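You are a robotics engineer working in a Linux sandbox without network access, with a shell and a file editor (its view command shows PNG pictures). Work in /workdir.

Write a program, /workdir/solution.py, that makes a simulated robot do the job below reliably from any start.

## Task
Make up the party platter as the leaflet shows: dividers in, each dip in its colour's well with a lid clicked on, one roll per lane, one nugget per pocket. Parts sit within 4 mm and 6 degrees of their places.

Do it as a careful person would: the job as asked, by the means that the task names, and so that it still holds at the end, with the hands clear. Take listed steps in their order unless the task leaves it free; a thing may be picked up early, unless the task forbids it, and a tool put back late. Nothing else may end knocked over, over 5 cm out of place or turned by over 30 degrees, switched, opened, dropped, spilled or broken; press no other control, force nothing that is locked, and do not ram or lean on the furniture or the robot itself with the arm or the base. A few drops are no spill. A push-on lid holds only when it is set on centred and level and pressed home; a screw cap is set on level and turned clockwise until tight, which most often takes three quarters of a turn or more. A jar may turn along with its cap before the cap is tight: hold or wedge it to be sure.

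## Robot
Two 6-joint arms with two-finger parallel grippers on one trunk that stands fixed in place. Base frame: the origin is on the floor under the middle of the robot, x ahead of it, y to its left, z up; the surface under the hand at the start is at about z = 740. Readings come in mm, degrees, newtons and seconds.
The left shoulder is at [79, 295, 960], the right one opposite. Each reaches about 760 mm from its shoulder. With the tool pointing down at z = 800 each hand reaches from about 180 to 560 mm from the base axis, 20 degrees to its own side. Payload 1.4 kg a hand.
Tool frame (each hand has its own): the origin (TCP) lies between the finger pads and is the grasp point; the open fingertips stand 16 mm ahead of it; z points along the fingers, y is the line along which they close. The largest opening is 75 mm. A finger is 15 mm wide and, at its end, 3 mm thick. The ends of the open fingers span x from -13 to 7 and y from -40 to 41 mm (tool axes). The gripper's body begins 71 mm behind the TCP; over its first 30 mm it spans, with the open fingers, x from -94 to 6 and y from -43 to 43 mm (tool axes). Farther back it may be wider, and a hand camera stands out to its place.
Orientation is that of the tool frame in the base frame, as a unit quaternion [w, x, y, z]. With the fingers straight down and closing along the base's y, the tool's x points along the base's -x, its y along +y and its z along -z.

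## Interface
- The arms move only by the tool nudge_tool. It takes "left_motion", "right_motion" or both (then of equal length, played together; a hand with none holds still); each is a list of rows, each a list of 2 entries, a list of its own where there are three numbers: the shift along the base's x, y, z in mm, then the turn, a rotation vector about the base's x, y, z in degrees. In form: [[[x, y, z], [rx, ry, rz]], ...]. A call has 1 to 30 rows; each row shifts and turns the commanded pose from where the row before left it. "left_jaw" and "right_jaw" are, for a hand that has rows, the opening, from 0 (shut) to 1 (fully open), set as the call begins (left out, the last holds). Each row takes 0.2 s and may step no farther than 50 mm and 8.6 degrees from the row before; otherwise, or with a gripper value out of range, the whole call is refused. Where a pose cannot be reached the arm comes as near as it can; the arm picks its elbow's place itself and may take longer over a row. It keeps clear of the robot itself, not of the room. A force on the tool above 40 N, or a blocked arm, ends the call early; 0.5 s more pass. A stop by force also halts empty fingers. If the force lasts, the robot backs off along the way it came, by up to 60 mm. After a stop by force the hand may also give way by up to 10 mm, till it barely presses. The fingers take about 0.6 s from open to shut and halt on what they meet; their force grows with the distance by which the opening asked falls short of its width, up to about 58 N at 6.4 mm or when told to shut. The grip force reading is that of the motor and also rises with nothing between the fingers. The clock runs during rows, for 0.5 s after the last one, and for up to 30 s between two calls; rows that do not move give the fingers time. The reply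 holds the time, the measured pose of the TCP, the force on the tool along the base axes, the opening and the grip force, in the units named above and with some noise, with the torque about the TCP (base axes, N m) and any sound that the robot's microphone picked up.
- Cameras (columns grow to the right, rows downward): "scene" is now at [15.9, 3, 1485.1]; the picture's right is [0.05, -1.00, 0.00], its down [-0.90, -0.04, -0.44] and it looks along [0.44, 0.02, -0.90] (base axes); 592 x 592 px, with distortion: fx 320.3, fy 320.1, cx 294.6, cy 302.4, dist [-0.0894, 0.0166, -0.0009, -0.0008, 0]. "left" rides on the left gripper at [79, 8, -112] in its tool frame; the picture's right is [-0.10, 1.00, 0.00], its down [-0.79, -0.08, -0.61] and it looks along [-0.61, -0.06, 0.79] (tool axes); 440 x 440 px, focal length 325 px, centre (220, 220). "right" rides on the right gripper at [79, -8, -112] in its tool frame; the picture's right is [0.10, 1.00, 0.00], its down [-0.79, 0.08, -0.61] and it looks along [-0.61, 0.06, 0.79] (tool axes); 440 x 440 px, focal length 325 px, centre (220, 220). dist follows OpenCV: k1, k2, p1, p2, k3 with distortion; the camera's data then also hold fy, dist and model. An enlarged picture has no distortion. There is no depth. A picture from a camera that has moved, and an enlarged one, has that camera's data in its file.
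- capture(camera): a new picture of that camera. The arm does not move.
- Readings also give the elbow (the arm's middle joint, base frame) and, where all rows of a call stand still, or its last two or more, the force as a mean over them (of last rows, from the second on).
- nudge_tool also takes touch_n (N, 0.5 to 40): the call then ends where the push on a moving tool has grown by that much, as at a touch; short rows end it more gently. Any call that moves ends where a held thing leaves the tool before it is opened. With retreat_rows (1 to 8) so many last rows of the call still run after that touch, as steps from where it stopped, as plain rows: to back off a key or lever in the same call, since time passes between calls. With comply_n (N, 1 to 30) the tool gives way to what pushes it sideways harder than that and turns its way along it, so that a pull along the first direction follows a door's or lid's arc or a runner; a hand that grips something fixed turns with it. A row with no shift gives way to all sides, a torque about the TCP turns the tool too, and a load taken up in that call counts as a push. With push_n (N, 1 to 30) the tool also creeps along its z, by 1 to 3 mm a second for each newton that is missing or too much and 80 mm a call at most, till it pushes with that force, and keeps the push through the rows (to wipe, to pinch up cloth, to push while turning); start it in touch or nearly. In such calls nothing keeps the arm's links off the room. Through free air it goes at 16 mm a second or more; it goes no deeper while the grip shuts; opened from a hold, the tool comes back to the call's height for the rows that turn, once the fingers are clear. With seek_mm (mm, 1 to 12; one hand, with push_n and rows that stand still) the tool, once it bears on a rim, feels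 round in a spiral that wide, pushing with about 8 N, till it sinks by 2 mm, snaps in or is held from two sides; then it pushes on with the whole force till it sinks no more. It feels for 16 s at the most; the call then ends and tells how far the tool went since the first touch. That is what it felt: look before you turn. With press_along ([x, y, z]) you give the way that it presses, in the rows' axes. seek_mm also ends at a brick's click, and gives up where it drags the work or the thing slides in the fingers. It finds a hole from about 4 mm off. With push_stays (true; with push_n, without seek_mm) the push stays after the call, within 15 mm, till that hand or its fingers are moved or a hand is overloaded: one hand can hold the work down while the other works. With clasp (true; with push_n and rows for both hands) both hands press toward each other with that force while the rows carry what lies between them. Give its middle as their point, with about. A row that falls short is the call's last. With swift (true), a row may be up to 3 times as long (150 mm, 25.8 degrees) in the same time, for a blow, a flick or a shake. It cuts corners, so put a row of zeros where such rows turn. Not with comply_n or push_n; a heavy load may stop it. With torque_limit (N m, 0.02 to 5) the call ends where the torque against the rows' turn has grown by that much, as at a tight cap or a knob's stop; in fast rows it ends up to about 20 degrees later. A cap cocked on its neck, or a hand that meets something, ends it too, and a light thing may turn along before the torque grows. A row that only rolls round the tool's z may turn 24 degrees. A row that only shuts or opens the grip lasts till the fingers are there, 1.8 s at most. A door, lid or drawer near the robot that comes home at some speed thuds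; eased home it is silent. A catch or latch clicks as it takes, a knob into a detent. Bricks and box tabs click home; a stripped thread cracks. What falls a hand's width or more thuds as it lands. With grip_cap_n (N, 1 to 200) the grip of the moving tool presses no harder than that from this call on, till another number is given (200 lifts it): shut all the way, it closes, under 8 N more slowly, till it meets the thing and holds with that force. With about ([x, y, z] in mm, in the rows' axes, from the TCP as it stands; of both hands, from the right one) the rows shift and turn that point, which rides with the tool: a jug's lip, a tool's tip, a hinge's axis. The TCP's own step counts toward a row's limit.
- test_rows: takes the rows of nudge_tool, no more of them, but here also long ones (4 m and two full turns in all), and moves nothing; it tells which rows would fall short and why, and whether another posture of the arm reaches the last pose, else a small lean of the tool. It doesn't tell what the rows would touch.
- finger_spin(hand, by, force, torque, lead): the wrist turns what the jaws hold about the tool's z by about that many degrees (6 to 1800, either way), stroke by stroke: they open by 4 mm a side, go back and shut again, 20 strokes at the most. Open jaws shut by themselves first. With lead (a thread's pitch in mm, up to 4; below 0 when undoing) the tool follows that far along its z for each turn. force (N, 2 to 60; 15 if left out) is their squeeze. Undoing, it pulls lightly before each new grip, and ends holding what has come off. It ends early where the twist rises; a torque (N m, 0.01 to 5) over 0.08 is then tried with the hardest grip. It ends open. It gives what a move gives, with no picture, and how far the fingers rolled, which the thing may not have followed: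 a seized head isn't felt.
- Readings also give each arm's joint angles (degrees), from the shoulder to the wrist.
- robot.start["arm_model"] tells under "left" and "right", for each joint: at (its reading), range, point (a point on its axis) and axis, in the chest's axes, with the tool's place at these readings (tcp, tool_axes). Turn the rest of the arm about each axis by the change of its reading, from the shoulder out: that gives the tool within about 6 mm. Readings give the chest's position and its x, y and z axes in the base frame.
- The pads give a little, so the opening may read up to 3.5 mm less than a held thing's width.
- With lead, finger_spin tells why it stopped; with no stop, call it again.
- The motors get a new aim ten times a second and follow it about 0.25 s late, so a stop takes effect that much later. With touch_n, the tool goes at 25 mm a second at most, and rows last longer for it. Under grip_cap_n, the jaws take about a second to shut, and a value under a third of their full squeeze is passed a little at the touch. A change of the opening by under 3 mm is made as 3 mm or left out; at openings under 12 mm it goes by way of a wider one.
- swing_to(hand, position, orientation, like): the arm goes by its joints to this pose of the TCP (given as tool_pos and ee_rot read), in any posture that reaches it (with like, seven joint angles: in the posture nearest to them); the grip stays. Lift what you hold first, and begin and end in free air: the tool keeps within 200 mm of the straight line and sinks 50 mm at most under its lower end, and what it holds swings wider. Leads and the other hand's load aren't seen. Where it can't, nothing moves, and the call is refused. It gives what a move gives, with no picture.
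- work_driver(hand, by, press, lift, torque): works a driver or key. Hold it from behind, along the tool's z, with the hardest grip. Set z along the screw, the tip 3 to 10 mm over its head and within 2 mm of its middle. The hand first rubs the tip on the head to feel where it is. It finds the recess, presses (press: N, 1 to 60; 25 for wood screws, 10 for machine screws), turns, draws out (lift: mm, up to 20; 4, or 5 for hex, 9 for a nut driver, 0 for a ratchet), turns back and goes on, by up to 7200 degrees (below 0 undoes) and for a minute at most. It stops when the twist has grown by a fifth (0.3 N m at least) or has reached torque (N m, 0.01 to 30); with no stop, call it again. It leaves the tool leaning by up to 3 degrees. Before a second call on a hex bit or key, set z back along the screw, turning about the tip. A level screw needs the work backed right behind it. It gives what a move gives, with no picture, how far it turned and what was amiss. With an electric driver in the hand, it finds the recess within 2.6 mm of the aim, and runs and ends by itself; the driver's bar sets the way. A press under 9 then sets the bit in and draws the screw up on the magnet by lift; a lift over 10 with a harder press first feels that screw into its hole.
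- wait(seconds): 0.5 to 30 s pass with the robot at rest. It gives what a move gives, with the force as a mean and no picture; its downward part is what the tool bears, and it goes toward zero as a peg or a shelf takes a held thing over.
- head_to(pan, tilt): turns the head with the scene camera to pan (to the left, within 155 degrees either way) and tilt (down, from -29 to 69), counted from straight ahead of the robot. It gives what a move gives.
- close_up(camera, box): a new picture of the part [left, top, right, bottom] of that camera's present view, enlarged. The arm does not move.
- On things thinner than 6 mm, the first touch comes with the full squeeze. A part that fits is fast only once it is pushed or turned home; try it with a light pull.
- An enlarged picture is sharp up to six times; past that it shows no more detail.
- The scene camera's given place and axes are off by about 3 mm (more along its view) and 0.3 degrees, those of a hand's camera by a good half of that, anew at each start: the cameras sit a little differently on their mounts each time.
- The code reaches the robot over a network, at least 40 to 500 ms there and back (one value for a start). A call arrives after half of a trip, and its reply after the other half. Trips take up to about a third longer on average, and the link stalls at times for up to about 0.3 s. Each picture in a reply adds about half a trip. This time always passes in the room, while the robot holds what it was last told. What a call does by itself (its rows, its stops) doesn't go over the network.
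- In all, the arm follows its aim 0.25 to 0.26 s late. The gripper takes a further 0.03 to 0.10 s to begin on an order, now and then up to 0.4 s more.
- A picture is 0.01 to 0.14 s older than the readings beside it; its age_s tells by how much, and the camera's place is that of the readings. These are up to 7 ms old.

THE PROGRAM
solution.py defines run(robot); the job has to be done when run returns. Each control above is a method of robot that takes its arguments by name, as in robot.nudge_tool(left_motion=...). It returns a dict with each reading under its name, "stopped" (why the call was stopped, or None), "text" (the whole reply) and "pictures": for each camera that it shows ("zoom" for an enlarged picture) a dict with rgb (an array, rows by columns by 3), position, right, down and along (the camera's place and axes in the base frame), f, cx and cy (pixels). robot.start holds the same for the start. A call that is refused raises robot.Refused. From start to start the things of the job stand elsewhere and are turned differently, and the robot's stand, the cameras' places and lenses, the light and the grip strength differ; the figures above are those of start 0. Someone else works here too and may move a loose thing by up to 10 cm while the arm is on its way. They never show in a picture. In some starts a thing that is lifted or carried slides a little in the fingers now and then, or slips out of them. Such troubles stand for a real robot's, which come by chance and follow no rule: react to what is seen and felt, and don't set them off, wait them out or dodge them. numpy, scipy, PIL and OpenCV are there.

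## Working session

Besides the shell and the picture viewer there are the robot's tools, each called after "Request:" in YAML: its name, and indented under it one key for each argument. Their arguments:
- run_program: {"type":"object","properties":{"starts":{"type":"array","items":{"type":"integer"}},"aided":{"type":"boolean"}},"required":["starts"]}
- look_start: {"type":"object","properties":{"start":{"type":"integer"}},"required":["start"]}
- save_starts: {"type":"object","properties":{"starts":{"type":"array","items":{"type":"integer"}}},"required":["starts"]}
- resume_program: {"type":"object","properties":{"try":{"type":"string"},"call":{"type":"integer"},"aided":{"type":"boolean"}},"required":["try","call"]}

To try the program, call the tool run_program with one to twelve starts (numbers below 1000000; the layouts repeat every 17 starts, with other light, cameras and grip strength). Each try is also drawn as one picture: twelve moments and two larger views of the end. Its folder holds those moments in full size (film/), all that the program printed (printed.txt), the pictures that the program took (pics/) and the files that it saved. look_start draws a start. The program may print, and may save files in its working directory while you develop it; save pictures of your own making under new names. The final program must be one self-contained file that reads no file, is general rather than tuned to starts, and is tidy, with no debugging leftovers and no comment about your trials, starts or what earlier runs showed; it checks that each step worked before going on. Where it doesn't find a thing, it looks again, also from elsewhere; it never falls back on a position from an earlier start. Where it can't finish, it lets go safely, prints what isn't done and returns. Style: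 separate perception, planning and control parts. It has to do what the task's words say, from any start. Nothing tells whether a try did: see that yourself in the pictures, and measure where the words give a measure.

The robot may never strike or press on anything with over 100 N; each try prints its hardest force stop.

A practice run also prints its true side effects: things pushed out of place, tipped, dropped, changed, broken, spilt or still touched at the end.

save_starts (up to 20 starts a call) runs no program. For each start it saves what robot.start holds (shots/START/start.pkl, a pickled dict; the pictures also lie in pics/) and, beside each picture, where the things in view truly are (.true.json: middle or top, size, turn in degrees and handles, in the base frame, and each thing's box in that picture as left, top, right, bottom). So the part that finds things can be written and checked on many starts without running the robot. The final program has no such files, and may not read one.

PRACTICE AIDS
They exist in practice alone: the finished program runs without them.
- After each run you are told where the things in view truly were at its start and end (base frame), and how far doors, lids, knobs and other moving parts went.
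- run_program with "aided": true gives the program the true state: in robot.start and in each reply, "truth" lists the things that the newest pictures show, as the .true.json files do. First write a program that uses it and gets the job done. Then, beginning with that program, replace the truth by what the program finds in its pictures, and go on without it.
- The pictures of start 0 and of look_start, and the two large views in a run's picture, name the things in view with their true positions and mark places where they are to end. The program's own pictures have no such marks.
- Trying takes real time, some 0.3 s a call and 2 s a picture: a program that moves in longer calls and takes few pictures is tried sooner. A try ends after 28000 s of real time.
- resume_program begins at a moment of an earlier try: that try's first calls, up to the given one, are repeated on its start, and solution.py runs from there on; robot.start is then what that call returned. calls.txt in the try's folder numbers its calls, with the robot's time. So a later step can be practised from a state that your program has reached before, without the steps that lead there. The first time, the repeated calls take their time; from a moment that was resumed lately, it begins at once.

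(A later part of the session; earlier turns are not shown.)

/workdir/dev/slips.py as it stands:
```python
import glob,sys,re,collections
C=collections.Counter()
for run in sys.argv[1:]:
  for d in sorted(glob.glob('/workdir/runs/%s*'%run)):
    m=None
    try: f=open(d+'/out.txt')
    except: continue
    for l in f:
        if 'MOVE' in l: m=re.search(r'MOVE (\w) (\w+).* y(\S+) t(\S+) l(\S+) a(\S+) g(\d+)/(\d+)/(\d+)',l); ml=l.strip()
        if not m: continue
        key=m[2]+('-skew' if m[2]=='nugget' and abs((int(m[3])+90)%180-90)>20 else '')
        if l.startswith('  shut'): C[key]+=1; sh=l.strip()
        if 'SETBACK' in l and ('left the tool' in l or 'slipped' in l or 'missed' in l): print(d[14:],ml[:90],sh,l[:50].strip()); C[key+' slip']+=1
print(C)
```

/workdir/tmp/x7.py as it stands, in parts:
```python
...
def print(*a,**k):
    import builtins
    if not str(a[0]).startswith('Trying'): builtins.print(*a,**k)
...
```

```bash
cd /workdir; cat dev/x1.py dev/x2.py dev/x3.py dev/x4.py dev/x6.py; cat src/20_robot.py | head -60
```

```text
def run(robot):
    job=Job(robot); job.get_ready(); T=job.table; H=job.hands
    plans=[(ROLL,('cap',3)),(ROLL,('cap',2)),(ROLL,('cap',1)),(ROLL,('pos',24.5)),(ROLL,('cap',4)),(NUGGET,('cap',3)),(NUGGET,('cap',2))]
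    used=[]
    for kind,(how,v) in plans:
        P=Planner(T); place=T.places_of(kind)[3 if kind is ROLL else 5]
        ms=[m for m in (P.direct(p,p.pose,p.pose,6) for p in T.parts_of(kind) if p not in used) if m]
        if not ms: continue
        m=min(ms,key=lambda m:m.cost); used.append(m.part); arm=job.arms[m.hand]; part=m.part
        try:
            H.approach(m); Planner(T).still_possible(m)
            tool,tips=part.pose@m.grip,[[0,0,FINGER_TIP]]
            arm.set_gap(m.pick_gap)
            arm.come_down(tool,way_out(tool),part.corners[:,2].max()-apply(tool,tips)[0,2],tips,2)
            out=[]
            for rep in range(12):
                def go(rows,gap,**k):
                    if gap is not None: k[arm.hand+'_jaw']=gap/75
                    t=arm.reply['t']; arm.call([arm.STILL]*rows,**k)
                    return '%.1f/%.1f%s'%(arm.gap,arm.reply[arm.hand+'_finger_force'],'!' if arm.reply['stopped'] else '')
                if how=='cap': a=go(9,0,grip_cap_n=v)
                else: a=go(4,30,grip_cap_n=200)
                b=go(6,None if how=='cap' else v)
                out.append(a+'>'+b)
                go(5,m.pick_gap+(rep%4)*0.6-0.9)
            say(kind.name,how,v,m.hand,' '.join(out))
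            arm.back_off(hovering(tool,part.corners[:,2].min()))
        except Setback as e: say('setback',e)
def run(robot):
    job=Job(robot); job.get_ready(); T=job.table; H=job.hands
    plans=[(ROLL,[(30,25.2,200)]*16),(ROLL,[(36,25.2,200)]*16),(ROLL,[(28.7,25.2,200)]*16),(ROLL,[(30,25.2,4)]*16),
           (ROLL,[(30,v,200) for v in np.repeat([24,23.5,23,22.5,22,21.5,21],2)]),
           (NUGGET,[(45,0,c) for c in (2,10,2,15,2,25,2,40,2,200,2)]),(CUP,[(60,0,c) for c in (4,15,4,25,4,40,4,200,4)]),(LID,[(66,0,c) for c in (4,15,4,25,4,40,4,200,4)])]
    used=[]
    for kind,seq in plans:
        P=Planner(T)
        ms=[m for m in (P.direct(p,p.pose,p.pose,6) for p in T.parts_of(kind) if p not in used) if m]
        if not ms: continue
        m=min(ms,key=lambda m:m.cost); used.append(m.part); arm=job.arms[m.hand]; part=m.part
        try:
            H.approach(m); Planner(T).still_possible(m)
            tool,tips=part.pose@m.grip,[[0,0,FINGER_TIP]]
            arm.set_gap(m.pick_gap)
            arm.come_down(tool,way_out(tool),part.corners[:,2].max()-apply(tool,tips)[0,2],tips,2)
            out=[]
            def go(rows,gap,**k):
                if gap is not None: k[arm.hand+'_jaw']=gap/75
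                arm.call([arm.STILL]*rows,**k)
                return '%.1f/%.1f%s'%(arm.gap,arm.reply[arm.hand+'_finger_force'],'!' if arm.reply['stopped'] else '')
            for a,b,cap in seq:
                x=go(4,a,grip_cap_n=cap); y=go(6 if b else 9,b); 
                out.append(x.split('/')[0]+'>'+y+('>'+go(2,None) if '!' in y else ''))
                if kind is ROLL: go(3,m.pick_gap)
            go(5,m.pick_gap)
            say(kind.name,seq[0],m.hand,' '.join(out))
            arm.back_off(hovering(tool,part.corners[:,2].min()))
        except Setback as e: say('setback',e)
def run(robot):
    job=Job(robot); job.get_ready(); T=job.table; H=job.hands
    ways=[(1,),(2,),(4,),(1,3),(1.5,)]; used=[]; rng=np.random.default_rng(1)
    for _ in range(6):
        P=Planner(T)
        ms=[m for m in (P.direct(p,p.pose,p.pose,9) for p in T.parts_of(ROLL) if p not in used) if m]
        if not ms: continue
        m=min(ms,key=lambda m:m.cost); used.append(m.part); arm=job.arms[m.hand]; part=m.part
        try:
            H.approach(m); Planner(T).still_possible(m)
            tool,tips=part.pose@m.grip,[[0,0,FINGER_TIP]]
            arm.set_gap(m.pick_gap)
            arm.come_down(tool,way_out(tool),part.corners[:,2].max()-apply(tool,tips)[0,2],tips,2)
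            def go(rows,gap,**k):
                if gap is not None: k[arm.hand+'_jaw']=gap/75
                arm.call([arm.STILL]*rows,**k)
                return arm.gap,arm.reply[arm.hand+'_finger_force'],int(bool(arm.reply['stopped']))
            for rep in range(150):
                w=ways[rng.integers(len(ways))]; g=arm.gap
                r=[go(8 if i==0 else 5,0,grip_cap_n=c) for i,c in enumerate(w)]
                say('R',len(used),rep,'>'.join(map(str,w)),g,*[v for x in r for v in x])
                if r[-1][0]<14: break
                go(2,rng.uniform(32,40))
            go(5,m.pick_gap)
            arm.back_off(hovering(tool,part.corners[:,2].min()))
        except Setback as e: say('setback',e)
def run(robot):
    job=Job(robot); job.get_ready(); T=job.table; H=job.hands
    used=[]; rng=np.random.default_rng(2); arm=job.arms['left']; sg=[1]
    def go(rows,gap,moving=False,**k):
        if gap is not None: k[arm.hand+'_jaw']=gap/75
        t=arm.reply['t']; sg[0]*=-1
        arm.call([[[0,0,0],[0,0,0.06*sg[0]]]]*rows if moving else [arm.STILL]*rows,**k)
        return '%.1f:%.1f/%.1f%s'%(arm.reply['t']-t,arm.gap,arm.reply[arm.hand+'_finger_force'],'!' if arm.reply['stopped'] else '')
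    for cap in (1,4,7,200):
        for n in (1,2,3):
            go(4,75,grip_cap_n=200); say('free',cap,n,go(n,0,True,grip_cap_n=cap),go(1,None,True),go(1,None,True),go(1,None,True))
    for k in range(5):
        P=Planner(T)
        ms=[m for m in (P.direct(p,p.pose,p.pose,9) for p in T.parts_of(ROLL) if p not in used) if m]
        if not ms: continue
        m=min(ms,key=lambda m:m.cost); used.append(m.part); arm=job.arms[m.hand]; part=m.part
        try:
            H.approach(m); Planner(T).still_possible(m)
            tool,tips=part.pose@m.grip,[[0,0,FINGER_TIP]]
            arm.set_gap(m.pick_gap)
            arm.come_down(tool,way_out(tool),part.corners[:,2].max()-apply(tool,tips)[0,2],tips,2)
            out=[]
            if k<3:
                a=(26.6,26.1,25.6)[k]
                for rep in range(70):
                    go(2,rng.uniform(31,40),grip_cap_n=200); out.append(go(6,a).split(':')[1])
                say('pos',a,' '.join(out))
            else:
                for rep in range(15):
                    go(2,36,grip_cap_n=200)
                    say('course',k,go(1+rep%3,(24.5,0)[k-3],True,grip_cap_n=(200,2)[k-3]),go(1,None,True),go(1,None,True),go(1,None,True))
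            go(5,m.pick_gap)
            arm.back_off(hovering(tool,part.corners[:,2].min()))
        except Setback as e: say('setback',e)
import glob,sys,re,pickle,numpy as np,collections,cv2
pts=[]
for run in sys.argv[1:]:
  for d in sorted(glob.glob('/workdir/runs/%s*'%run)):
    L=pickle.load(open(d+'/log.pkl','rb')); last={}
    for name,k,o in L:
        if not isinstance(o,dict): continue
        if name=='nudge_tool' and k.get('grip_cap_n') in (4,1.6):
            h='left' if 'left_motion' in k else 'right'
            pts.append((last[h],o[h+'_finger_gap'],o[h+'_finger_force']))
        for h in('left','right'):
            if h+'_finger_gap' in o: last[h]=o[h+'_finger_gap']
P=np.array(pts); print(len(P))
for s in np.unique(P[:,0].round(1)):
    Q=P[P[:,0].round(1)==s]; print(s,len(Q),np.sort(Q[:,1]).tolist() if len(Q)<25 else np.percentile(Q[:,1],range(0,101,10)).round(1))
# ======================================================================================
# The robot's build
# ======================================================================================

SIDE = {"left": -1, "right": 1}
JOINT_LOW = np.array([-148.0, -88, 32, -87, 4, -116])
JOINT_HIGH = np.array([173.0, 118, 170, 87, 176, 116])
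UPPER_ARM, FOREARM, WRIST_LINK = 264.0, np.array([-60.0, 0, 245]), 74.0
WRIST_TO_TCP = np.array([44.0, 0, 166.25])
FULL_GAP = 75.0
FINGER_TIP = 16.0
PAD_GIVE = 1.0
JAW_STEP = 3.0                 # the least by which the opening changes

# A finger as the hand's camera sees it; y counts outward from the pad.
FINGER_OUTLINE = np.array([[5.5, 0.6, 15.6], [8.8, 1.7, 11.3], [8.5, 4.4, -4.6], [8.3, 12.8, -29.7],
                           [9.4, 22, -53], [8.2, 24, -64.8], [-60, 3, -70], [-41.2, 2, -25.2],
                           [-15.5, 0.7, 2.4], [-6.8, 0.8, 14]])
PLATE_LOW, PLATE_HIGH = np.array([-110.0, -430, 796]), np.array([160.0, 430, 857])   # the arms stand on it


def shoulder(hand):
    return np.array([60.0, -300.0 * SIDE[hand], 960.0])


def pointing(yaw=0.0, tilt=0.0, lean=0.0):
    """Fingers down, tilted away from the camera's side and leaning along the closing line."""
    return rz(yaw) @ rx(lean) @ ry(180 - tilt)


def camera_mount(hand):
    s = -SIDE[hand]
    axes = np.array([[-0.0975 * s, 0.9952, 0], [-0.7872, -0.077 * s, -0.6119], [-0.609, -0.0598 * s, 0.7909]])
    return frame([79, 7.7 * s, -112.5], rot(rotvec(axes.T)))


def chain(hand, q):
    """The joints' origins from the shoulder to the wrist, and the tool's pose."""
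    s, q = SIDE[hand], np.moveaxis(q, -1, 0)
    R = rz(s * q[0])
    points = [shoulder(hand) + R @ [20, 0, 0]]
    for angle, link in zip(q[1:4], (UPPER_ARM * UP, FOREARM, WRIST_LINK * UP)):
        R = R @ ry(angle)
        points.append(points[-1] + R @ link)
    R = R @ rx(s * (q[4] - 90)) @ rz(s * q[5])
    return np.array(points), frame(points[-1] + R @ WRIST_TO_TCP, R)


def forward(hand, q):
    return chain(hand, q)[1]


def solve_joints(hand, T):
    """Joint angles for one tool pose or a stack of them; NaN where the arm is too short."""
    s = SIDE[hand]
    R = T[..., :3, :3]
    w = T[..., :3, 3] - R @ WRIST_TO_TCP - shoulder(hand)
    azimuth = np.arctan2(w[..., 1], w[..., 0])
    c, n = np.cos(azimuth)[..., None], np.sin(azimuth)[..., None]
    ahead, across = c * R[..., 0, :] + n * R[..., 1, :], c * R[..., 1, :] - n * R[..., 0, :]
```

```bash
cd /workdir; for r in runs/029_start24 runs/030_start24 runs/031_start24 runs/032_start24; do echo == $r; cut -c1-170 $r/out.txt | tail -45; done
```

```text
== runs/029_start24
roll cap 3 left 24.0/4.5>24.0/5.0 24.0/4.4>24.0/4.6 24.0/4.9>24.0/4.7 25.7/1.5>25.7/2.6 23.1/6.4>23.1/6.1 23.5/5.8>23.5/5.5 25.2/3.0>25.2/3.1 25.0/3.0>25.0/2.9 25.7/2.1>2
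roll cap 2 left 26.2/1.6>26.2/1.8 24.1/4.6>24.1/4.1 24.0/4.4>24.0/3.4 24.7/3.6>24.7/3.3 24.5/3.3>24.5/3.5 23.1/5.8>23.1/6.2 25.7/2.2>25.7/2.0 24.5/3.1>24.5/3.9 24.1/4.2>2
roll cap 1 left 27.0/1.5>27.0/1.3 27.2/1.1>27.2/0.5 27.4/0.9>27.4/1.2 27.5/0.1>27.5/1.1 24.1/3.7>24.1/4.0 26.5/1.4>26.5/1.5 26.7/1.1>26.7/1.1 24.5/3.3>24.5/3.6 25.0/2.7>2
roll pos 24.5 left 30.4/0.1>24.0/4.8! 29.9/0.0>24.0/4.5! 29.9/0.1>24.0/4.4! 29.9/0.1>25.7/1.4 29.6/0.1>22.8/6.6 29.8/0.0>23.1/5.3! 30.1/0.1>24.7/2.8! 29.6/0.1>24.0/4.2! 2
roll cap 4 left 22.4/6.8>22.4/6.8 24.1/2.7>24.1/3.7 24.1/3.5>24.1/3.3 21.9/7.4>21.9/7.5 22.4/6.1>22.4/6.4 24.1/2.9>24.1/2.7 24.0/3.3>24.0/3.1 21.9/7.2>21.9/7.2 22.3/6.2>2
nugget cap 3 left 34.3/6.3>34.3/6.8 34.9/2.9>34.9/3.1 34.3/7.1>34.3/6.7 34.3/7.4>34.3/7.4 34.3/6.3>34.3/6.4 34.9/3.3>34.9/3.0 34.2/7.5>34.2/7.5 34.3/6.9>34.3/7.0 34.3/6.7
nugget cap 2 left 34.3/6.0>34.3/6.0 34.9/2.5>34.9/2.5 34.3/6.6>34.3/6.4 34.3/6.4>34.3/6.3 34.9/3.2>34.9/3.5 34.7/4.8>34.7/4.5 34.3/6.7>34.3/6.2 34.3/6.6>34.3/6.5 34.3/6.3
== runs/030_start24
roll (30, 25.2, 200) left 29.9>24.7/3.9!>25.3/0.0 30.3>25.3/0.1 30.3>25.3/0.1 30.3>25.3/0.1 30.3>25.3/0.0 30.3>25.3/0.1 30.3>25.3/0.1 30.3>25.3/0.1 30.3>25.3/0.0 30.3>25.
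roll (36, 25.2, 200) left 36.4>24.5/2.6!>24.5/3.7 36.4>24.1/3.8!>24.1/3.7 36.2>23.6/4.7!>23.8/4.7 35.9>25.2/2.6!>25.2/2.5 36.2>23.8/4.4!>24.0/4.3 35.9>24.5/2.7!>24.7/3.1 
roll (28.7, 25.2, 200) left 28.6>23.5/5.4 28.6>23.5/5.5 28.6>24.0/4.3!>24.0/4.9 28.9>23.0/6.4 29.1>24.8/2.7 28.9>24.8/2.8 28.9>23.8/4.9 28.9>24.8/3.4 28.7>23.0/6.3 29.1>2
roll (30, 25.2, 4) left 30.4>24.5/3.6!>24.5/3.6 28.6>25.2/0.0!>25.2/0.0 30.1>26.2/0.2 30.1>26.2/0.1 30.1>24.1/0.1 30.1>24.1/0.1 30.1>26.2/0.0 30.1>24.1/0.2 31.1>24.1/0.1 
roll (30, np.float64(24.0), 200) left 30.3>22.3/6.1!>22.3/7.1 30.3>21.8/7.5!>24.0/0.0 29.9>24.0/0.1 29.9>24.0/0.0 29.9>23.0/0.1 29.9>23.0/0.1 29.9>23.0/0.0 29.9>23.0/0.1 
nugget (45, 0, 2) left 44.5>35.0/2.8 45.1>34.2/7.0 45.2>34.3/5.9 45.4>33.7/11.8 44.7>34.3/6.3 45.4>33.0/22.6 45.1>35.2/1.0 45.2>32.5/34.2 44.5>34.3/6.2 45.2>32.0/57.6 45.
dip (60, 0, 4) right 60.0>50.0/6.5 60.0>50.0/10.2 59.8>50.0/6.9 60.0>49.6/21.9 59.7>50.0/7.3 60.0>49.3/38.1 60.4>50.0/6.1 60.0>49.1/58.3 60.2>50.0/6.4
lid (66, 0, 4) right 64.9>56.8/4.2 65.8>56.4/13.6 66.5>57.0/2.8 66.0>56.3/23.8 66.1>56.8/3.9 65.8>55.9/38.5 66.0>56.8/4.7 65.6>55.9/57.8 66.0>56.6/6.9
== runs/031_start24
R 6 13 1 36.0 26.2 1.4 0
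R 6 14 1.5 38.2 24.8 3.1 0
R 6 15 4 36.7 24.7 2.9 0
R 6 16 1.5 32.6 26.0 1.6 0
R 6 17 2 40.0 24.0 4.6 0
R 6 18 1>3 36.9 24.7 3.6 0 24.7 3.6 0
R 6 19 2 36.6 23.1 5.0 0
R 6 20 4 38.2 23.5 5.1 0
R 6 21 1>3 38.4 25.8 1.5 0 21.8 6.4 0
R 6 22 4 34.7 22.1 5.7 0
R 6 23 2 37.1 22.4 5.8 0
R 6 24 1>3 36.4 24.8 1.9 0 20.7 7.4 0
R 6 25 4 33.8 22.8 3.2 0
R 6 26 2 34.7 22.4 3.7 0
R 6 27 1>3 34.5 22.3 4.2 0 22.3 4.5 0
R 6 28 2 38.2 22.1 3.3 0
R 6 29 1 39.3 23.6 1.8 0
R 6 30 1>3 33.7 24.8 0.6 0 17.9 21.6 0
R 6 31 4 39.8 20.1 3.0 0
R 6 32 2 34.0 19.0 4.7 0
R 6 33 2 40.1 21.6 1.3 0
R 6 34 4 39.6 18.4 7.6 0
R 6 35 4 32.3 20.1 3.5 0
R 6 36 1 37.1 21.2 1.7 0
R 6 37 2 33.3 18.5 6.0 0
R 6 38 1>3 39.6 21.8 0.8 0 18.9 5.5 0
R 6 39 1>3 35.9 19.6 3.9 0 19.6 4.1 0
R 6 40 4 32.6 18.4 7.6 0
R 6 41 2 39.3 20.7 2.0 0
R 6 42 1 34.9 21.9 0.5 0
R 6 43 2 37.1 21.2 2.1 0
R 6 44 2 34.3 19.4 4.5 0
R 6 45 4 38.2 17.7 6.8 0
R 6 46 2 34.7 19.2 2.4 0
R 6 47 4 36.2 17.7 6.4 0
R 6 48 4 34.7 19.6 2.5 0
R 6 49 2 32.5 16.8 6.4 0
R 6 50 1 36.7 15.1 0.9 0
R 6 51 1.5 32.6 17.2 2.5 0
R 6 52 1>3 39.3 17.9 2.1 0 15.0 6.4 0
R 6 53 1.5 36.0 17.3 1.7 0
R 6 54 1>3 39.4 14.1 6.2 0 14.3 6.3 0
R 6 55 1>3 36.2 14.3 6.2 0 14.3 6.1 0
R 6 56 1>3 35.4 14.5 5.3 0 14.5 5.5 0
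R 6 57 4 37.4 12.4 6.4 0
== runs/032_start24
free 1 1 0.8:64.9/0.1 0.8:53.0/0.1 0.8:41.0/0.0 0.7:29.2/0.2
free 1 2 1.0:62.7/0.0 0.8:52.9/0.0 0.8:40.8/0.1 0.8:28.7/0.1
free 1 3 1.2:59.7/0.1 0.9:46.6/0.1 0.8:34.7/0.0 0.8:22.6/0.0
free 4 1 1.4:57.0/0.0 0.8:45.1/0.1 0.8:33.0/0.0 0.8:21.1/0.2
free 4 2 1.1:61.9/0.1 1.2:43.7/0.0 0.8:31.6/0.0 0.8:19.7/0.1
free 4 3 1.3:57.0/0.0 0.7:45.1/0.1 0.8:35.4/0.1 0.8:23.3/0.0
free 7 1 1.3:56.8/0.0 0.7:44.9/0.3 0.8:33.3/0.0 0.9:20.7/0.1
free 7 2 0.9:62.4/0.1 0.8:50.3/0.0 0.8:41.0/0.0 0.9:25.8/0.1
free 7 3 1.1:60.2/0.2 0.8:49.0/0.0 0.8:38.9/0.1 0.9:24.0/0.1
free 200 1 1.3:0.0/44.7 0.7:0.0/44.1 0.8:0.0/44.6 0.8:0.0/44.2
free 200 2 1.5:0.0/44.4 0.7:0.0/44.7 0.8:0.0/44.6 0.8:0.0/44.3
free 200 3 1.2:0.0/44.3 0.7:0.0/44.3 0.8:0.0/44.8 0.8:0.0/44.4
pos 26.6 25.2/2.9 26.5/0.9 26.5/0.7! 26.5/0.0 26.5/0.0 26.5/0.0 26.5/0.0 26.5/0.0 26.5/0.1 26.5/0.1 26.5/0.1 26.5/0.1 26.5/0.1 26.5/0.1 26.5/0.0 26.5/0.0 26.5/0.0 26.5/0.
pos 26.1 24.8/3.0 26.2/2.0! 25.5/2.0! 25.8/0.0 25.8/0.1 25.8/0.0 25.8/0.0 25.8/0.0 25.8/0.0 25.8/0.1 25.8/0.1 25.8/0.0 25.8/0.1 25.8/0.0 25.8/0.0 25.8/0.0 25.8/0.0 25.8/0
pos 25.6 24.5/3.3! 25.5/0.0! 25.5/0.1 25.5/0.0 25.5/0.1 25.5/0.3 25.5/0.1 25.5/0.1 25.5/0.0 25.5/0.1 25.5/0.1 25.5/0.2 25.5/0.0 25.5/0.1 25.5/0.0 25.5/0.0 25.5/0.1 25.5/0
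course 3 1.0:24.0/3.9! 0.7:24.0/4.5 0.8:24.0/5.6 0.8:24.0/4.5
course 3 1.5:22.8/6.6 0.8:22.8/6.9 0.8:22.8/6.6 0.8:22.8/6.3
course 3 1.2:23.1/5.7 0.8:23.1/5.7 0.8:23.1/5.7 0.8:23.1/5.8
course 3 1.3:24.7/3.1 0.8:24.7/2.8 0.8:24.7/3.1 0.8:24.7/3.1
course 3 0.9:22.3/6.4 1.3:24.0/3.2 0.8:24.1/3.2 0.8:24.1/3.3
course 3 1.0:24.5/2.9! 0.8:24.5/2.9 0.8:24.5/2.6 0.8:24.5/2.6
course 3 1.7:24.0/3.6! 0.8:24.0/3.2 0.8:24.0/3.7 0.8:24.0/3.4
course 3 1.0:23.6/4.6! 0.8:23.6/4.4 0.8:23.6/4.7 0.8:23.6/4.5
course 3 1.0:23.8/4.0! 0.8:23.8/4.1 0.8:23.8/3.8 0.8:23.8/3.3
course 3 0.9:22.6/6.1! 1.2:24.7/0.0 0.8:24.7/0.0 0.8:24.7/0.1
course 3 1.0:24.7/0.0 0.8:24.7/0.0 0.8:24.7/0.0 0.7:24.7/0.0
course 3 1.2:24.7/0.1 0.8:24.7/0.0 0.8:24.7/0.0 0.7:24.7/0.0
course 3 1.3:24.7/0.1 0.8:24.7/0.0 0.8:24.7/0.1 0.8:24.7/0.1
course 3 1.0:24.7/0.1 0.8:24.7/0.0 0.8:24.7/0.2 0.8:24.7/0.1
course 3 1.2:24.7/0.1 0.8:24.7/0.1 0.8:24.7/0.1 0.7:24.7/0.2
course 4 1.5:24.3/10.7 0.8:23.1/6.4 0.8:23.1/5.8 0.8:23.1/6.5
course 4 0.9:26.5/1.4 0.8:26.5/1.1 0.8:26.5/1.6 0.8:26.5/1.4
course 4 1.2:26.7/1.0 1.2:23.1/6.8 0.8:23.1/7.0 0.8:23.1/6.8
course 4 1.3:26.4/1.4 0.7:26.4/1.3 0.8:26.4/1.2 0.8:26.4/2.1
course 4 1.0:26.7/1.7 1.3:25.3/3.0 0.8:25.3/2.4 0.8:25.3/2.5
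course 4 1.2:25.0/6.9 0.7:24.3/4.1 0.8:24.3/3.6 0.8:24.3/4.3
course 4 1.3:24.3/4.7 0.8:24.3/4.2 0.9:24.1/3.9 0.7:24.1/4.0
course 4 1.0:26.5/1.7 0.8:26.5/1.0 0.7:26.5/1.8 0.8:26.5/1.1
course 4 1.2:25.8/2.1 0.8:25.8/1.7 0.7:25.8/1.6 0.8:25.8/1.9
course 4 0.8:27.4/2.1 0.7:24.0/4.6 0.8:24.0/4.9 0.8:24.0/5.1
course 4 1.0:26.4/1.1 0.8:26.2/1.7 0.7:26.2/1.5 0.8:26.2/2.1
course 4 1.3:26.4/1.1 1.3:23.6/5.6 0.9:23.5/5.9 0.8:23.5/5.3
course 4 1.3:25.8/2.2 0.8:26.0/1.6 0.8:26.0/2.0 0.8:26.0/2.4
course 4 0.9:26.4/1.9 0.8:26.4/2.1 0.8:26.4/1.9 0.8:26.4/1.5
course 4 1.2:26.2/8.2 0.8:24.1/4.4 0.7:24.1/3.8 0.8:24.1/4.2
```

```bash
cd /workdir; cat > dev/x8.py <<'E'
import glob,numpy as np,collections
ex=collections.defaultdict(list)
for d in sorted(glob.glob('/workdir/runs/031_*')):
    rolls=collections.defaultdict(list)
    for l in open(d+'/out.txt'):
        p=l.split()
        if 'R' in p[:2]:
            p=p[p.index('R'):]
            rolls[p[1]].append((p[3],float(p[4]),[float(x) for x in p[5:]]))
    for r,seq in rolls.items():
        n=0
        for w,g,v in seq:
            gap=v[-3]; n+=1
            ex[w].append((g,gap,v[-2],v[0]))
            if gap<21.4: break
        print(d[-7:],r,n,len(seq),w,g,v)
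for w,v in sorted(ex.items()):
    v=np.array(v); print(w,len(v),(v[:,1]<21.4).sum(),np.percentile(v[:,1],[0,1,5,25,50,75,95,100]).round(1), np.percentile(v[:,2],[0,5,25,50,75,95,100]).round(1))
E
python3 dev/x8.py; for r in runs/030_*; do grep 'roll (28.7' $r/out.txt | cut -c1-420; done
```

```text
start24 1 44 150 1>3 38.9 [27.0, 1.2, 0.0, 19.2, 5.8, 0.0]
start24 2 9 150 1>3 37.7 [26.2, 2.2, 0.0, 17.3, 13.5, 0.0]
start24 3 14 74 1>3 37.7 [25.0, 0.9, 0.0, 20.7, 7.0, 0.0]
start24 4 11 124 1>3 39.8 [26.9, 1.2, 0.0, 20.2, 1.1, 0.0]
start24 5 30 118 1.5 34.9 [17.7, 18.2, 0.0]
start24 6 25 58 1>3 36.4 [24.8, 1.9, 0.0, 20.7, 7.4, 0.0]
start35 1 17 150 1>3 39.9 [27.0, 1.0, 0.0, 20.5, 19.6, 0.0]
start35 2 23 79 1 33.1 [19.4, 8.1, 0.0]
start35 3 58 130 1>3 35.0 [25.1, 1.9, 0.0, 20.5, 6.6, 0.0]
start35 4 54 86 4 36.5 [21.3, 7.4, 0.0]
start35 6 10 87 1>3 36.9 [27.0, 0.6, 0.0, 20.5, 7.3, 0.0]
start36 1 19 44 1.5 36.5 [19.8, 4.4, 0.0]
start36 2 23 150 1>3 37.1 [27.2, 1.0, 0.0, 20.5, 8.5, 0.0]
start36 3 98 150 1>3 36.8 [25.0, 1.5, 0.0, 20.8, 5.6, 0.0]
start36 5 44 150 1>3 34.9 [25.9, 0.5, 0.0, 20.8, 3.8, 0.0]
start36 6 17 58 4 39.0 [21.1, 7.9, 0.0]
start44 1 32 150 4 36.3 [21.3, 8.2, 0.0]
start44 3 47 115 4 39.3 [21.3, 7.7, 0.0]
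start44 4 18 89 4 35.7 [21.3, 6.8, 0.0]
start44 5 70 150 4 36.3 [19.5, 5.9, 0.0]
start44 6 13 150 1>3 39.3 [26.4, 1.4, 0.0, 20.7, 5.4, 0.0]
start50 1 24 150 1>3 37.0 [27.1, 0.8, 0.0, 20.6, 3.2, 0.0]
start50 2 15 150 1>3 33.8 [24.9, 1.8, 0.0, 19.5, 13.0, 0.0]
start50 3 57 150 1>3 33.3 [21.9, 10.7, 0.0, 21.3, 5.3, 0.0]
start50 4 39 150 1>3 38.4 [25.6, 1.4, 0.0, 18.3, 1.7, 0.0]
start50 5 14 90 1>3 32.9 [25.9, 0.6, 0.0, 19.6, 17.6, 0.0]
start50 6 38 150 1>3 40.2 [24.4, 1.3, 0.0, 21.0, 7.0, 0.0]
1 160 1 [19.4 22.5 23.  24.6 25.8 26.4 27.2 27.4] [0.4 0.6 1.2 1.7 3.1 4.3 8.1]
1.5 205 2 [17.7 21.9 22.8 24.  24.8 25.9 26.7 27. ] [ 0.7  1.1  1.6  2.8  4.   4.9 18.2]
1>3 149 18 [17.3 18.7 20.5 22.2 23.4 24.  25.1 25.9] [ 1.1  2.1  3.6  4.5  6.5  7.6 19.6]
2 172 0 [21.8 21.9 22.5 23.4 24.1 25.7 26.3 26.6] [1.1 1.4 1.9 3.7 4.7 6.1 7.1]
4 177 6 [19.5 21.3 21.6 22.5 23.4 24.6 25.1 25.6] [2.2 2.6 3.1 5.2 6.2 7.5 8.3]
roll (28.7, 25.2, 200) left 28.6>23.5/5.4 28.6>23.5/5.5 28.6>24.0/4.3!>24.0/4.9 28.9>23.0/6.4 29.1>24.8/2.7 28.9>24.8/2.8 28.9>23.8/4.9 28.9>24.8/3.4 28.7>23.0/6.3 29.1>24.1/4.5 29.1>24.3/3.3 28.4>24.1/4.0 29.2>24.3/3.4!>24.3/3.6 28.4>25.5/0.1 28.6>25.5/0.0 28.6>25.5/0.0
roll (28.7, 25.2, 200) left 28.1>25.1/3.2!>25.1/3.4 28.9>24.7/3.9 28.5>24.3/4.2 28.5>25.1/3.2!>25.1/3.5 28.9>24.7/3.2 28.5>24.3/4.2 28.5>25.1/3.1!>25.1/3.4 28.9>24.7/3.8 28.5>24.3/4.0 28.5>25.1/3.2!>25.1/3.2 28.9>24.7/3.6 28.5>24.3/3.7 28.5>25.1/3.0!>25.1/3.2 28.9>24.7/3.7 28.5>24.3/4.2 28.5>25.1/2.8!>25.1/2.9
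roll (28.7, 25.2, 200) left 28.5>25.2/3.0!>25.2/2.1 29.1>24.6/3.3!>24.6/2.6 28.8>24.3/3.4!>24.3/3.3 28.5>24.9/3.0!>24.9/3.2 29.1>24.6/3.2!>24.6/3.2 28.5>25.2/2.3!>25.2/2.4 29.1>25.5/2.2 28.5>24.9/2.9!>24.9/2.7 29.1>24.6/3.2!>24.6/3.2 28.8>25.2/2.3!>25.2/2.9 29.1>25.5/2.6 28.5>25.2/2.5!>25.2/2.1 29.1>25.5/2.3 28.5>24.9/2.5!>24.9/3.0 29.1>24.6/3.3!>24.6/3.5 28.8>25.2/2.5!>25.2/3.2
```

```bash
cd /workdir; python3 dev/x6.py 034 033 | tail -30; python3 dev/x6.py 026 027 | tail -12; python3 dev/slips.py 034 | tail -20
```

```text
34.2 1 [25.6]
34.4 2 [24.2, 25.8]
34.5 2 [24.3, 24.3]
34.6 1 [26.2]
34.7 1 [24.5]
34.8 5 [24.2, 25.1, 25.2, 26.2, 26.2]
35.0 11 [24.5, 24.7, 25.3, 25.6, 26.2, 26.2, 26.2, 26.2, 26.2, 26.3, 26.4]
35.1 2 [15.6, 24.8]
35.3 2 [24.7, 26.5]
35.4 2 [26.5, 26.5]
35.5 1 [25.9]
37.6 1 [25.0]
37.7 1 [26.2]
38.0 2 [22.2, 24.5]
38.1 3 [22.3, 24.7, 24.8]
38.2 2 [25.5, 26.4]
38.4 2 [25.8, 26.1]
38.5 1 [26.6]
43.3 1 [24.3]
43.4 3 [24.0, 24.1, 24.1]
43.5 9 [24.3, 24.3, 24.3, 24.4, 24.5, 25.9, 26.0, 26.0, 26.2]
43.6 7 [0.0, 24.3, 24.4, 24.4, 24.4, 26.0, 26.0]
43.7 15 [24.3, 24.4, 24.4, 24.5, 24.5, 24.5, 24.5, 24.6, 25.9, 25.9, 26.0, 26.0, 26.2, 26.2, 26.2]
43.8 6 [19.8, 22.1, 24.6, 24.6, 26.2, 26.2]
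43.9 8 [17.1, 22.1, 24.6, 24.6, 24.7, 24.7, 25.9, 26.4]
44.0 13 [24.5, 24.6, 24.7, 24.7, 24.7, 24.8, 26.2, 26.3, 26.4, 26.4, 26.4, 26.4, 26.4]
44.1 2 [24.7, 26.4]
44.2 13 [24.6, 24.7, 24.8, 24.8, 25.0, 25.6, 25.8, 25.9, 26.3, 26.3, 26.4, 26.4, 26.6]
44.4 18 [24.8, 24.8, 25.0, 25.8, 25.8, 25.9, 25.9, 25.9, 25.9, 26.0, 26.4, 26.4, 26.4, 26.5, 26.6, 26.6, 26.6, 26.7]
44.5 6 [25.0, 25.1, 25.8, 26.0, 26.0, 27.0]
42.5 10 [22.3, 22.3, 22.4, 22.4, 23.5, 23.6, 23.6, 23.6, 24.4, 25.2]
42.6 18 [21.7, 22.3, 22.4, 22.7, 22.7, 22.8, 23.5, 23.5, 23.6, 23.7, 23.9, 24.4, 24.6, 24.6, 24.6, 24.6, 24.6, 24.6]
42.7 21 [21.9, 22.0, 22.2, 22.4, 22.6, 22.6, 22.6, 22.7, 22.7, 22.8, 22.8, 23.6, 23.6, 23.7, 23.8, 23.8, 23.8, 24.4, 24.6, 24.8, 24.8]
42.8 22 [22.3, 22.4, 22.5, 22.6, 22.6, 22.7, 22.7, 22.7, 22.7, 22.8, 23.0, 23.1, 23.7, 24.6, 24.6, 24.8, 24.8, 24.8, 24.8, 24.8, 24.8, 24.9]
42.9 9 [22.4, 22.7, 22.9, 24.6, 24.9, 24.9, 24.9, 24.9, 24.9]
43.0 15 [22.6, 22.7, 22.8, 22.8, 22.8, 23.0, 23.1, 23.1, 23.1, 24.8, 24.8, 25.0, 25.0, 25.2, 25.2]
43.1 3 [22.7, 23.0, 23.0]
43.2 6 [22.9, 22.9, 23.0, 23.1, 25.2, 25.2]
43.3 4 [22.9, 23.0, 23.0, 25.0]
43.4 6 [22.7, 22.9, 23.0, 23.0, 23.1, 23.2]
43.5 1 [23.0]
43.7 1 [23.2]
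034_start52 #387 t730 MOVE r lid(435,-327)->(330,-14) c0.3 y90 t0 l0 a0 g57/72/66 shut 0.0 42.9 #399 SETBACK the fingers missed the lid (119, 120)
034_start57 #273 t631 MOVE r lid(189,-313)->(268,49) c1.9 y0 t-20 l0 a0 g57/72/62 shut 0.0 38.8 #284 SETBACK the fingers missed the lid (98, 102)
034_start58 #476 t1042 MOVE l roll(361,51)->(363,54) c4.7 y180 t-10 l0 a-17 g28/35/33 shut 25.6 2.0 #488 SETBACK the left arm was stopped: stopped in
034_start58 #495 t1080 MOVE l roll(482,50)->(481,53) c3.8 y180 t10 l0 a2 g28/38/33 shut 25.6 2.5 #515 SETBACK the left arm was stopped: stopped in
034_start58 #526 t1140 MOVE l roll(359,43)->(363,54) c11.4 y180 t0 l-12 a30 g28/34/33 shut 25.8 1.3 #539 SETBACK the left arm was stopped: stopped in
034_start58 #548 t1210 MOVE l roll(359,46)->(363,54) c11.6 y180 t0 l-12 a30 g28/34/33 shut 26.2 1.5 #559 SETBACK the left arm was stopped: stopped in
034_start59 #455 t990 MOVE l roll(376,490)->(341,139) c2.5 y0 t0 l-6 a0 g28/43/33 shut 17.1 14.4 #468 SETBACK the fingers missed the roll (122, 126
034_start59 #473 t1028 MOVE l roll(374,486)->(341,139) c2.9 y0 t0 l-6 a0 g28/43/33 shut 22.1 1.0 #485 SETBACK the left arm was stopped: stopped in
034_start59 #528 t1169 MOVE l roll(373,490)->(341,139) c2.8 y0 t0 l-6 a0 g28/43/33 shut 19.8 4.4 #540 SETBACK the fingers missed the roll (82, 124)
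034_start59 #569 t1253 MOVE l roll(582,423)->(301,139) c6.1 y180 t0 l6 a0 g28/34/33 shut 15.6 1.6 #584 SETBACK the fingers missed the roll (113, 126
034_start59 #589 t1294 MOVE l roll(582,425)->(301,139) c8.2 y180 t0 l0 a-14 g28/44/33 shut 0.0 17.4 #602 SETBACK the fingers missed the roll (112, 118
034_start59 #607 t1335 MOVE l roll(583,424)->(301,139) c8.6 y180 t-10 l0 a-17 g28/35/33 shut 25.1 1.9 #620 SETBACK the left arm was stopped: stopped in
034_start59 #626 t1376 MOVE l roll(342,141)->(341,139) c2.2 y0 t0 l0 a0 g28/38/37 shut 22.2 0.4 #638 SETBACK the left arm was stopped: stopped in
034_start59 #645 t1416 MOVE l roll(342,142)->(341,139) c2.8 y180 t0 l0 a-14 g28/38/37 shut 22.3 0.9 #657 SETBACK the left arm was stopped: stopped in
034_start59 #688 t1515 MOVE l roll(302,136)->(301,139) c4.4 y180 t0 l0 a-14 g28/38/33 shut 26.4 1.2 #700 SETBACK the left arm was stopped: stopped in
034_start59 #954 t2097 MOVE l nugget(635,300)->(322,-44) c9.0 y-150 t-20 l-7 a0 g39/54/44 shut 26.3 4.7 #965 SETBACK the fingers missed the nugget (70, 71
034_start61 #825 t1981 MOVE l nugget(631,366)->(350,250)* c44.1 y120 t52 l-20 a0 g47/62/52 shut 0.0 7.0 #838 SETBACK the fingers missed the nugget (64, 69
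Counter({'nugget': 105, 'roll': 94, 'lid': 32, 'dip': 30, 'divider': 22, 'roll slip': 13, 'nugget-skew': 6, 'lid slip': 2, 'nugget-skew slip': 2})
```

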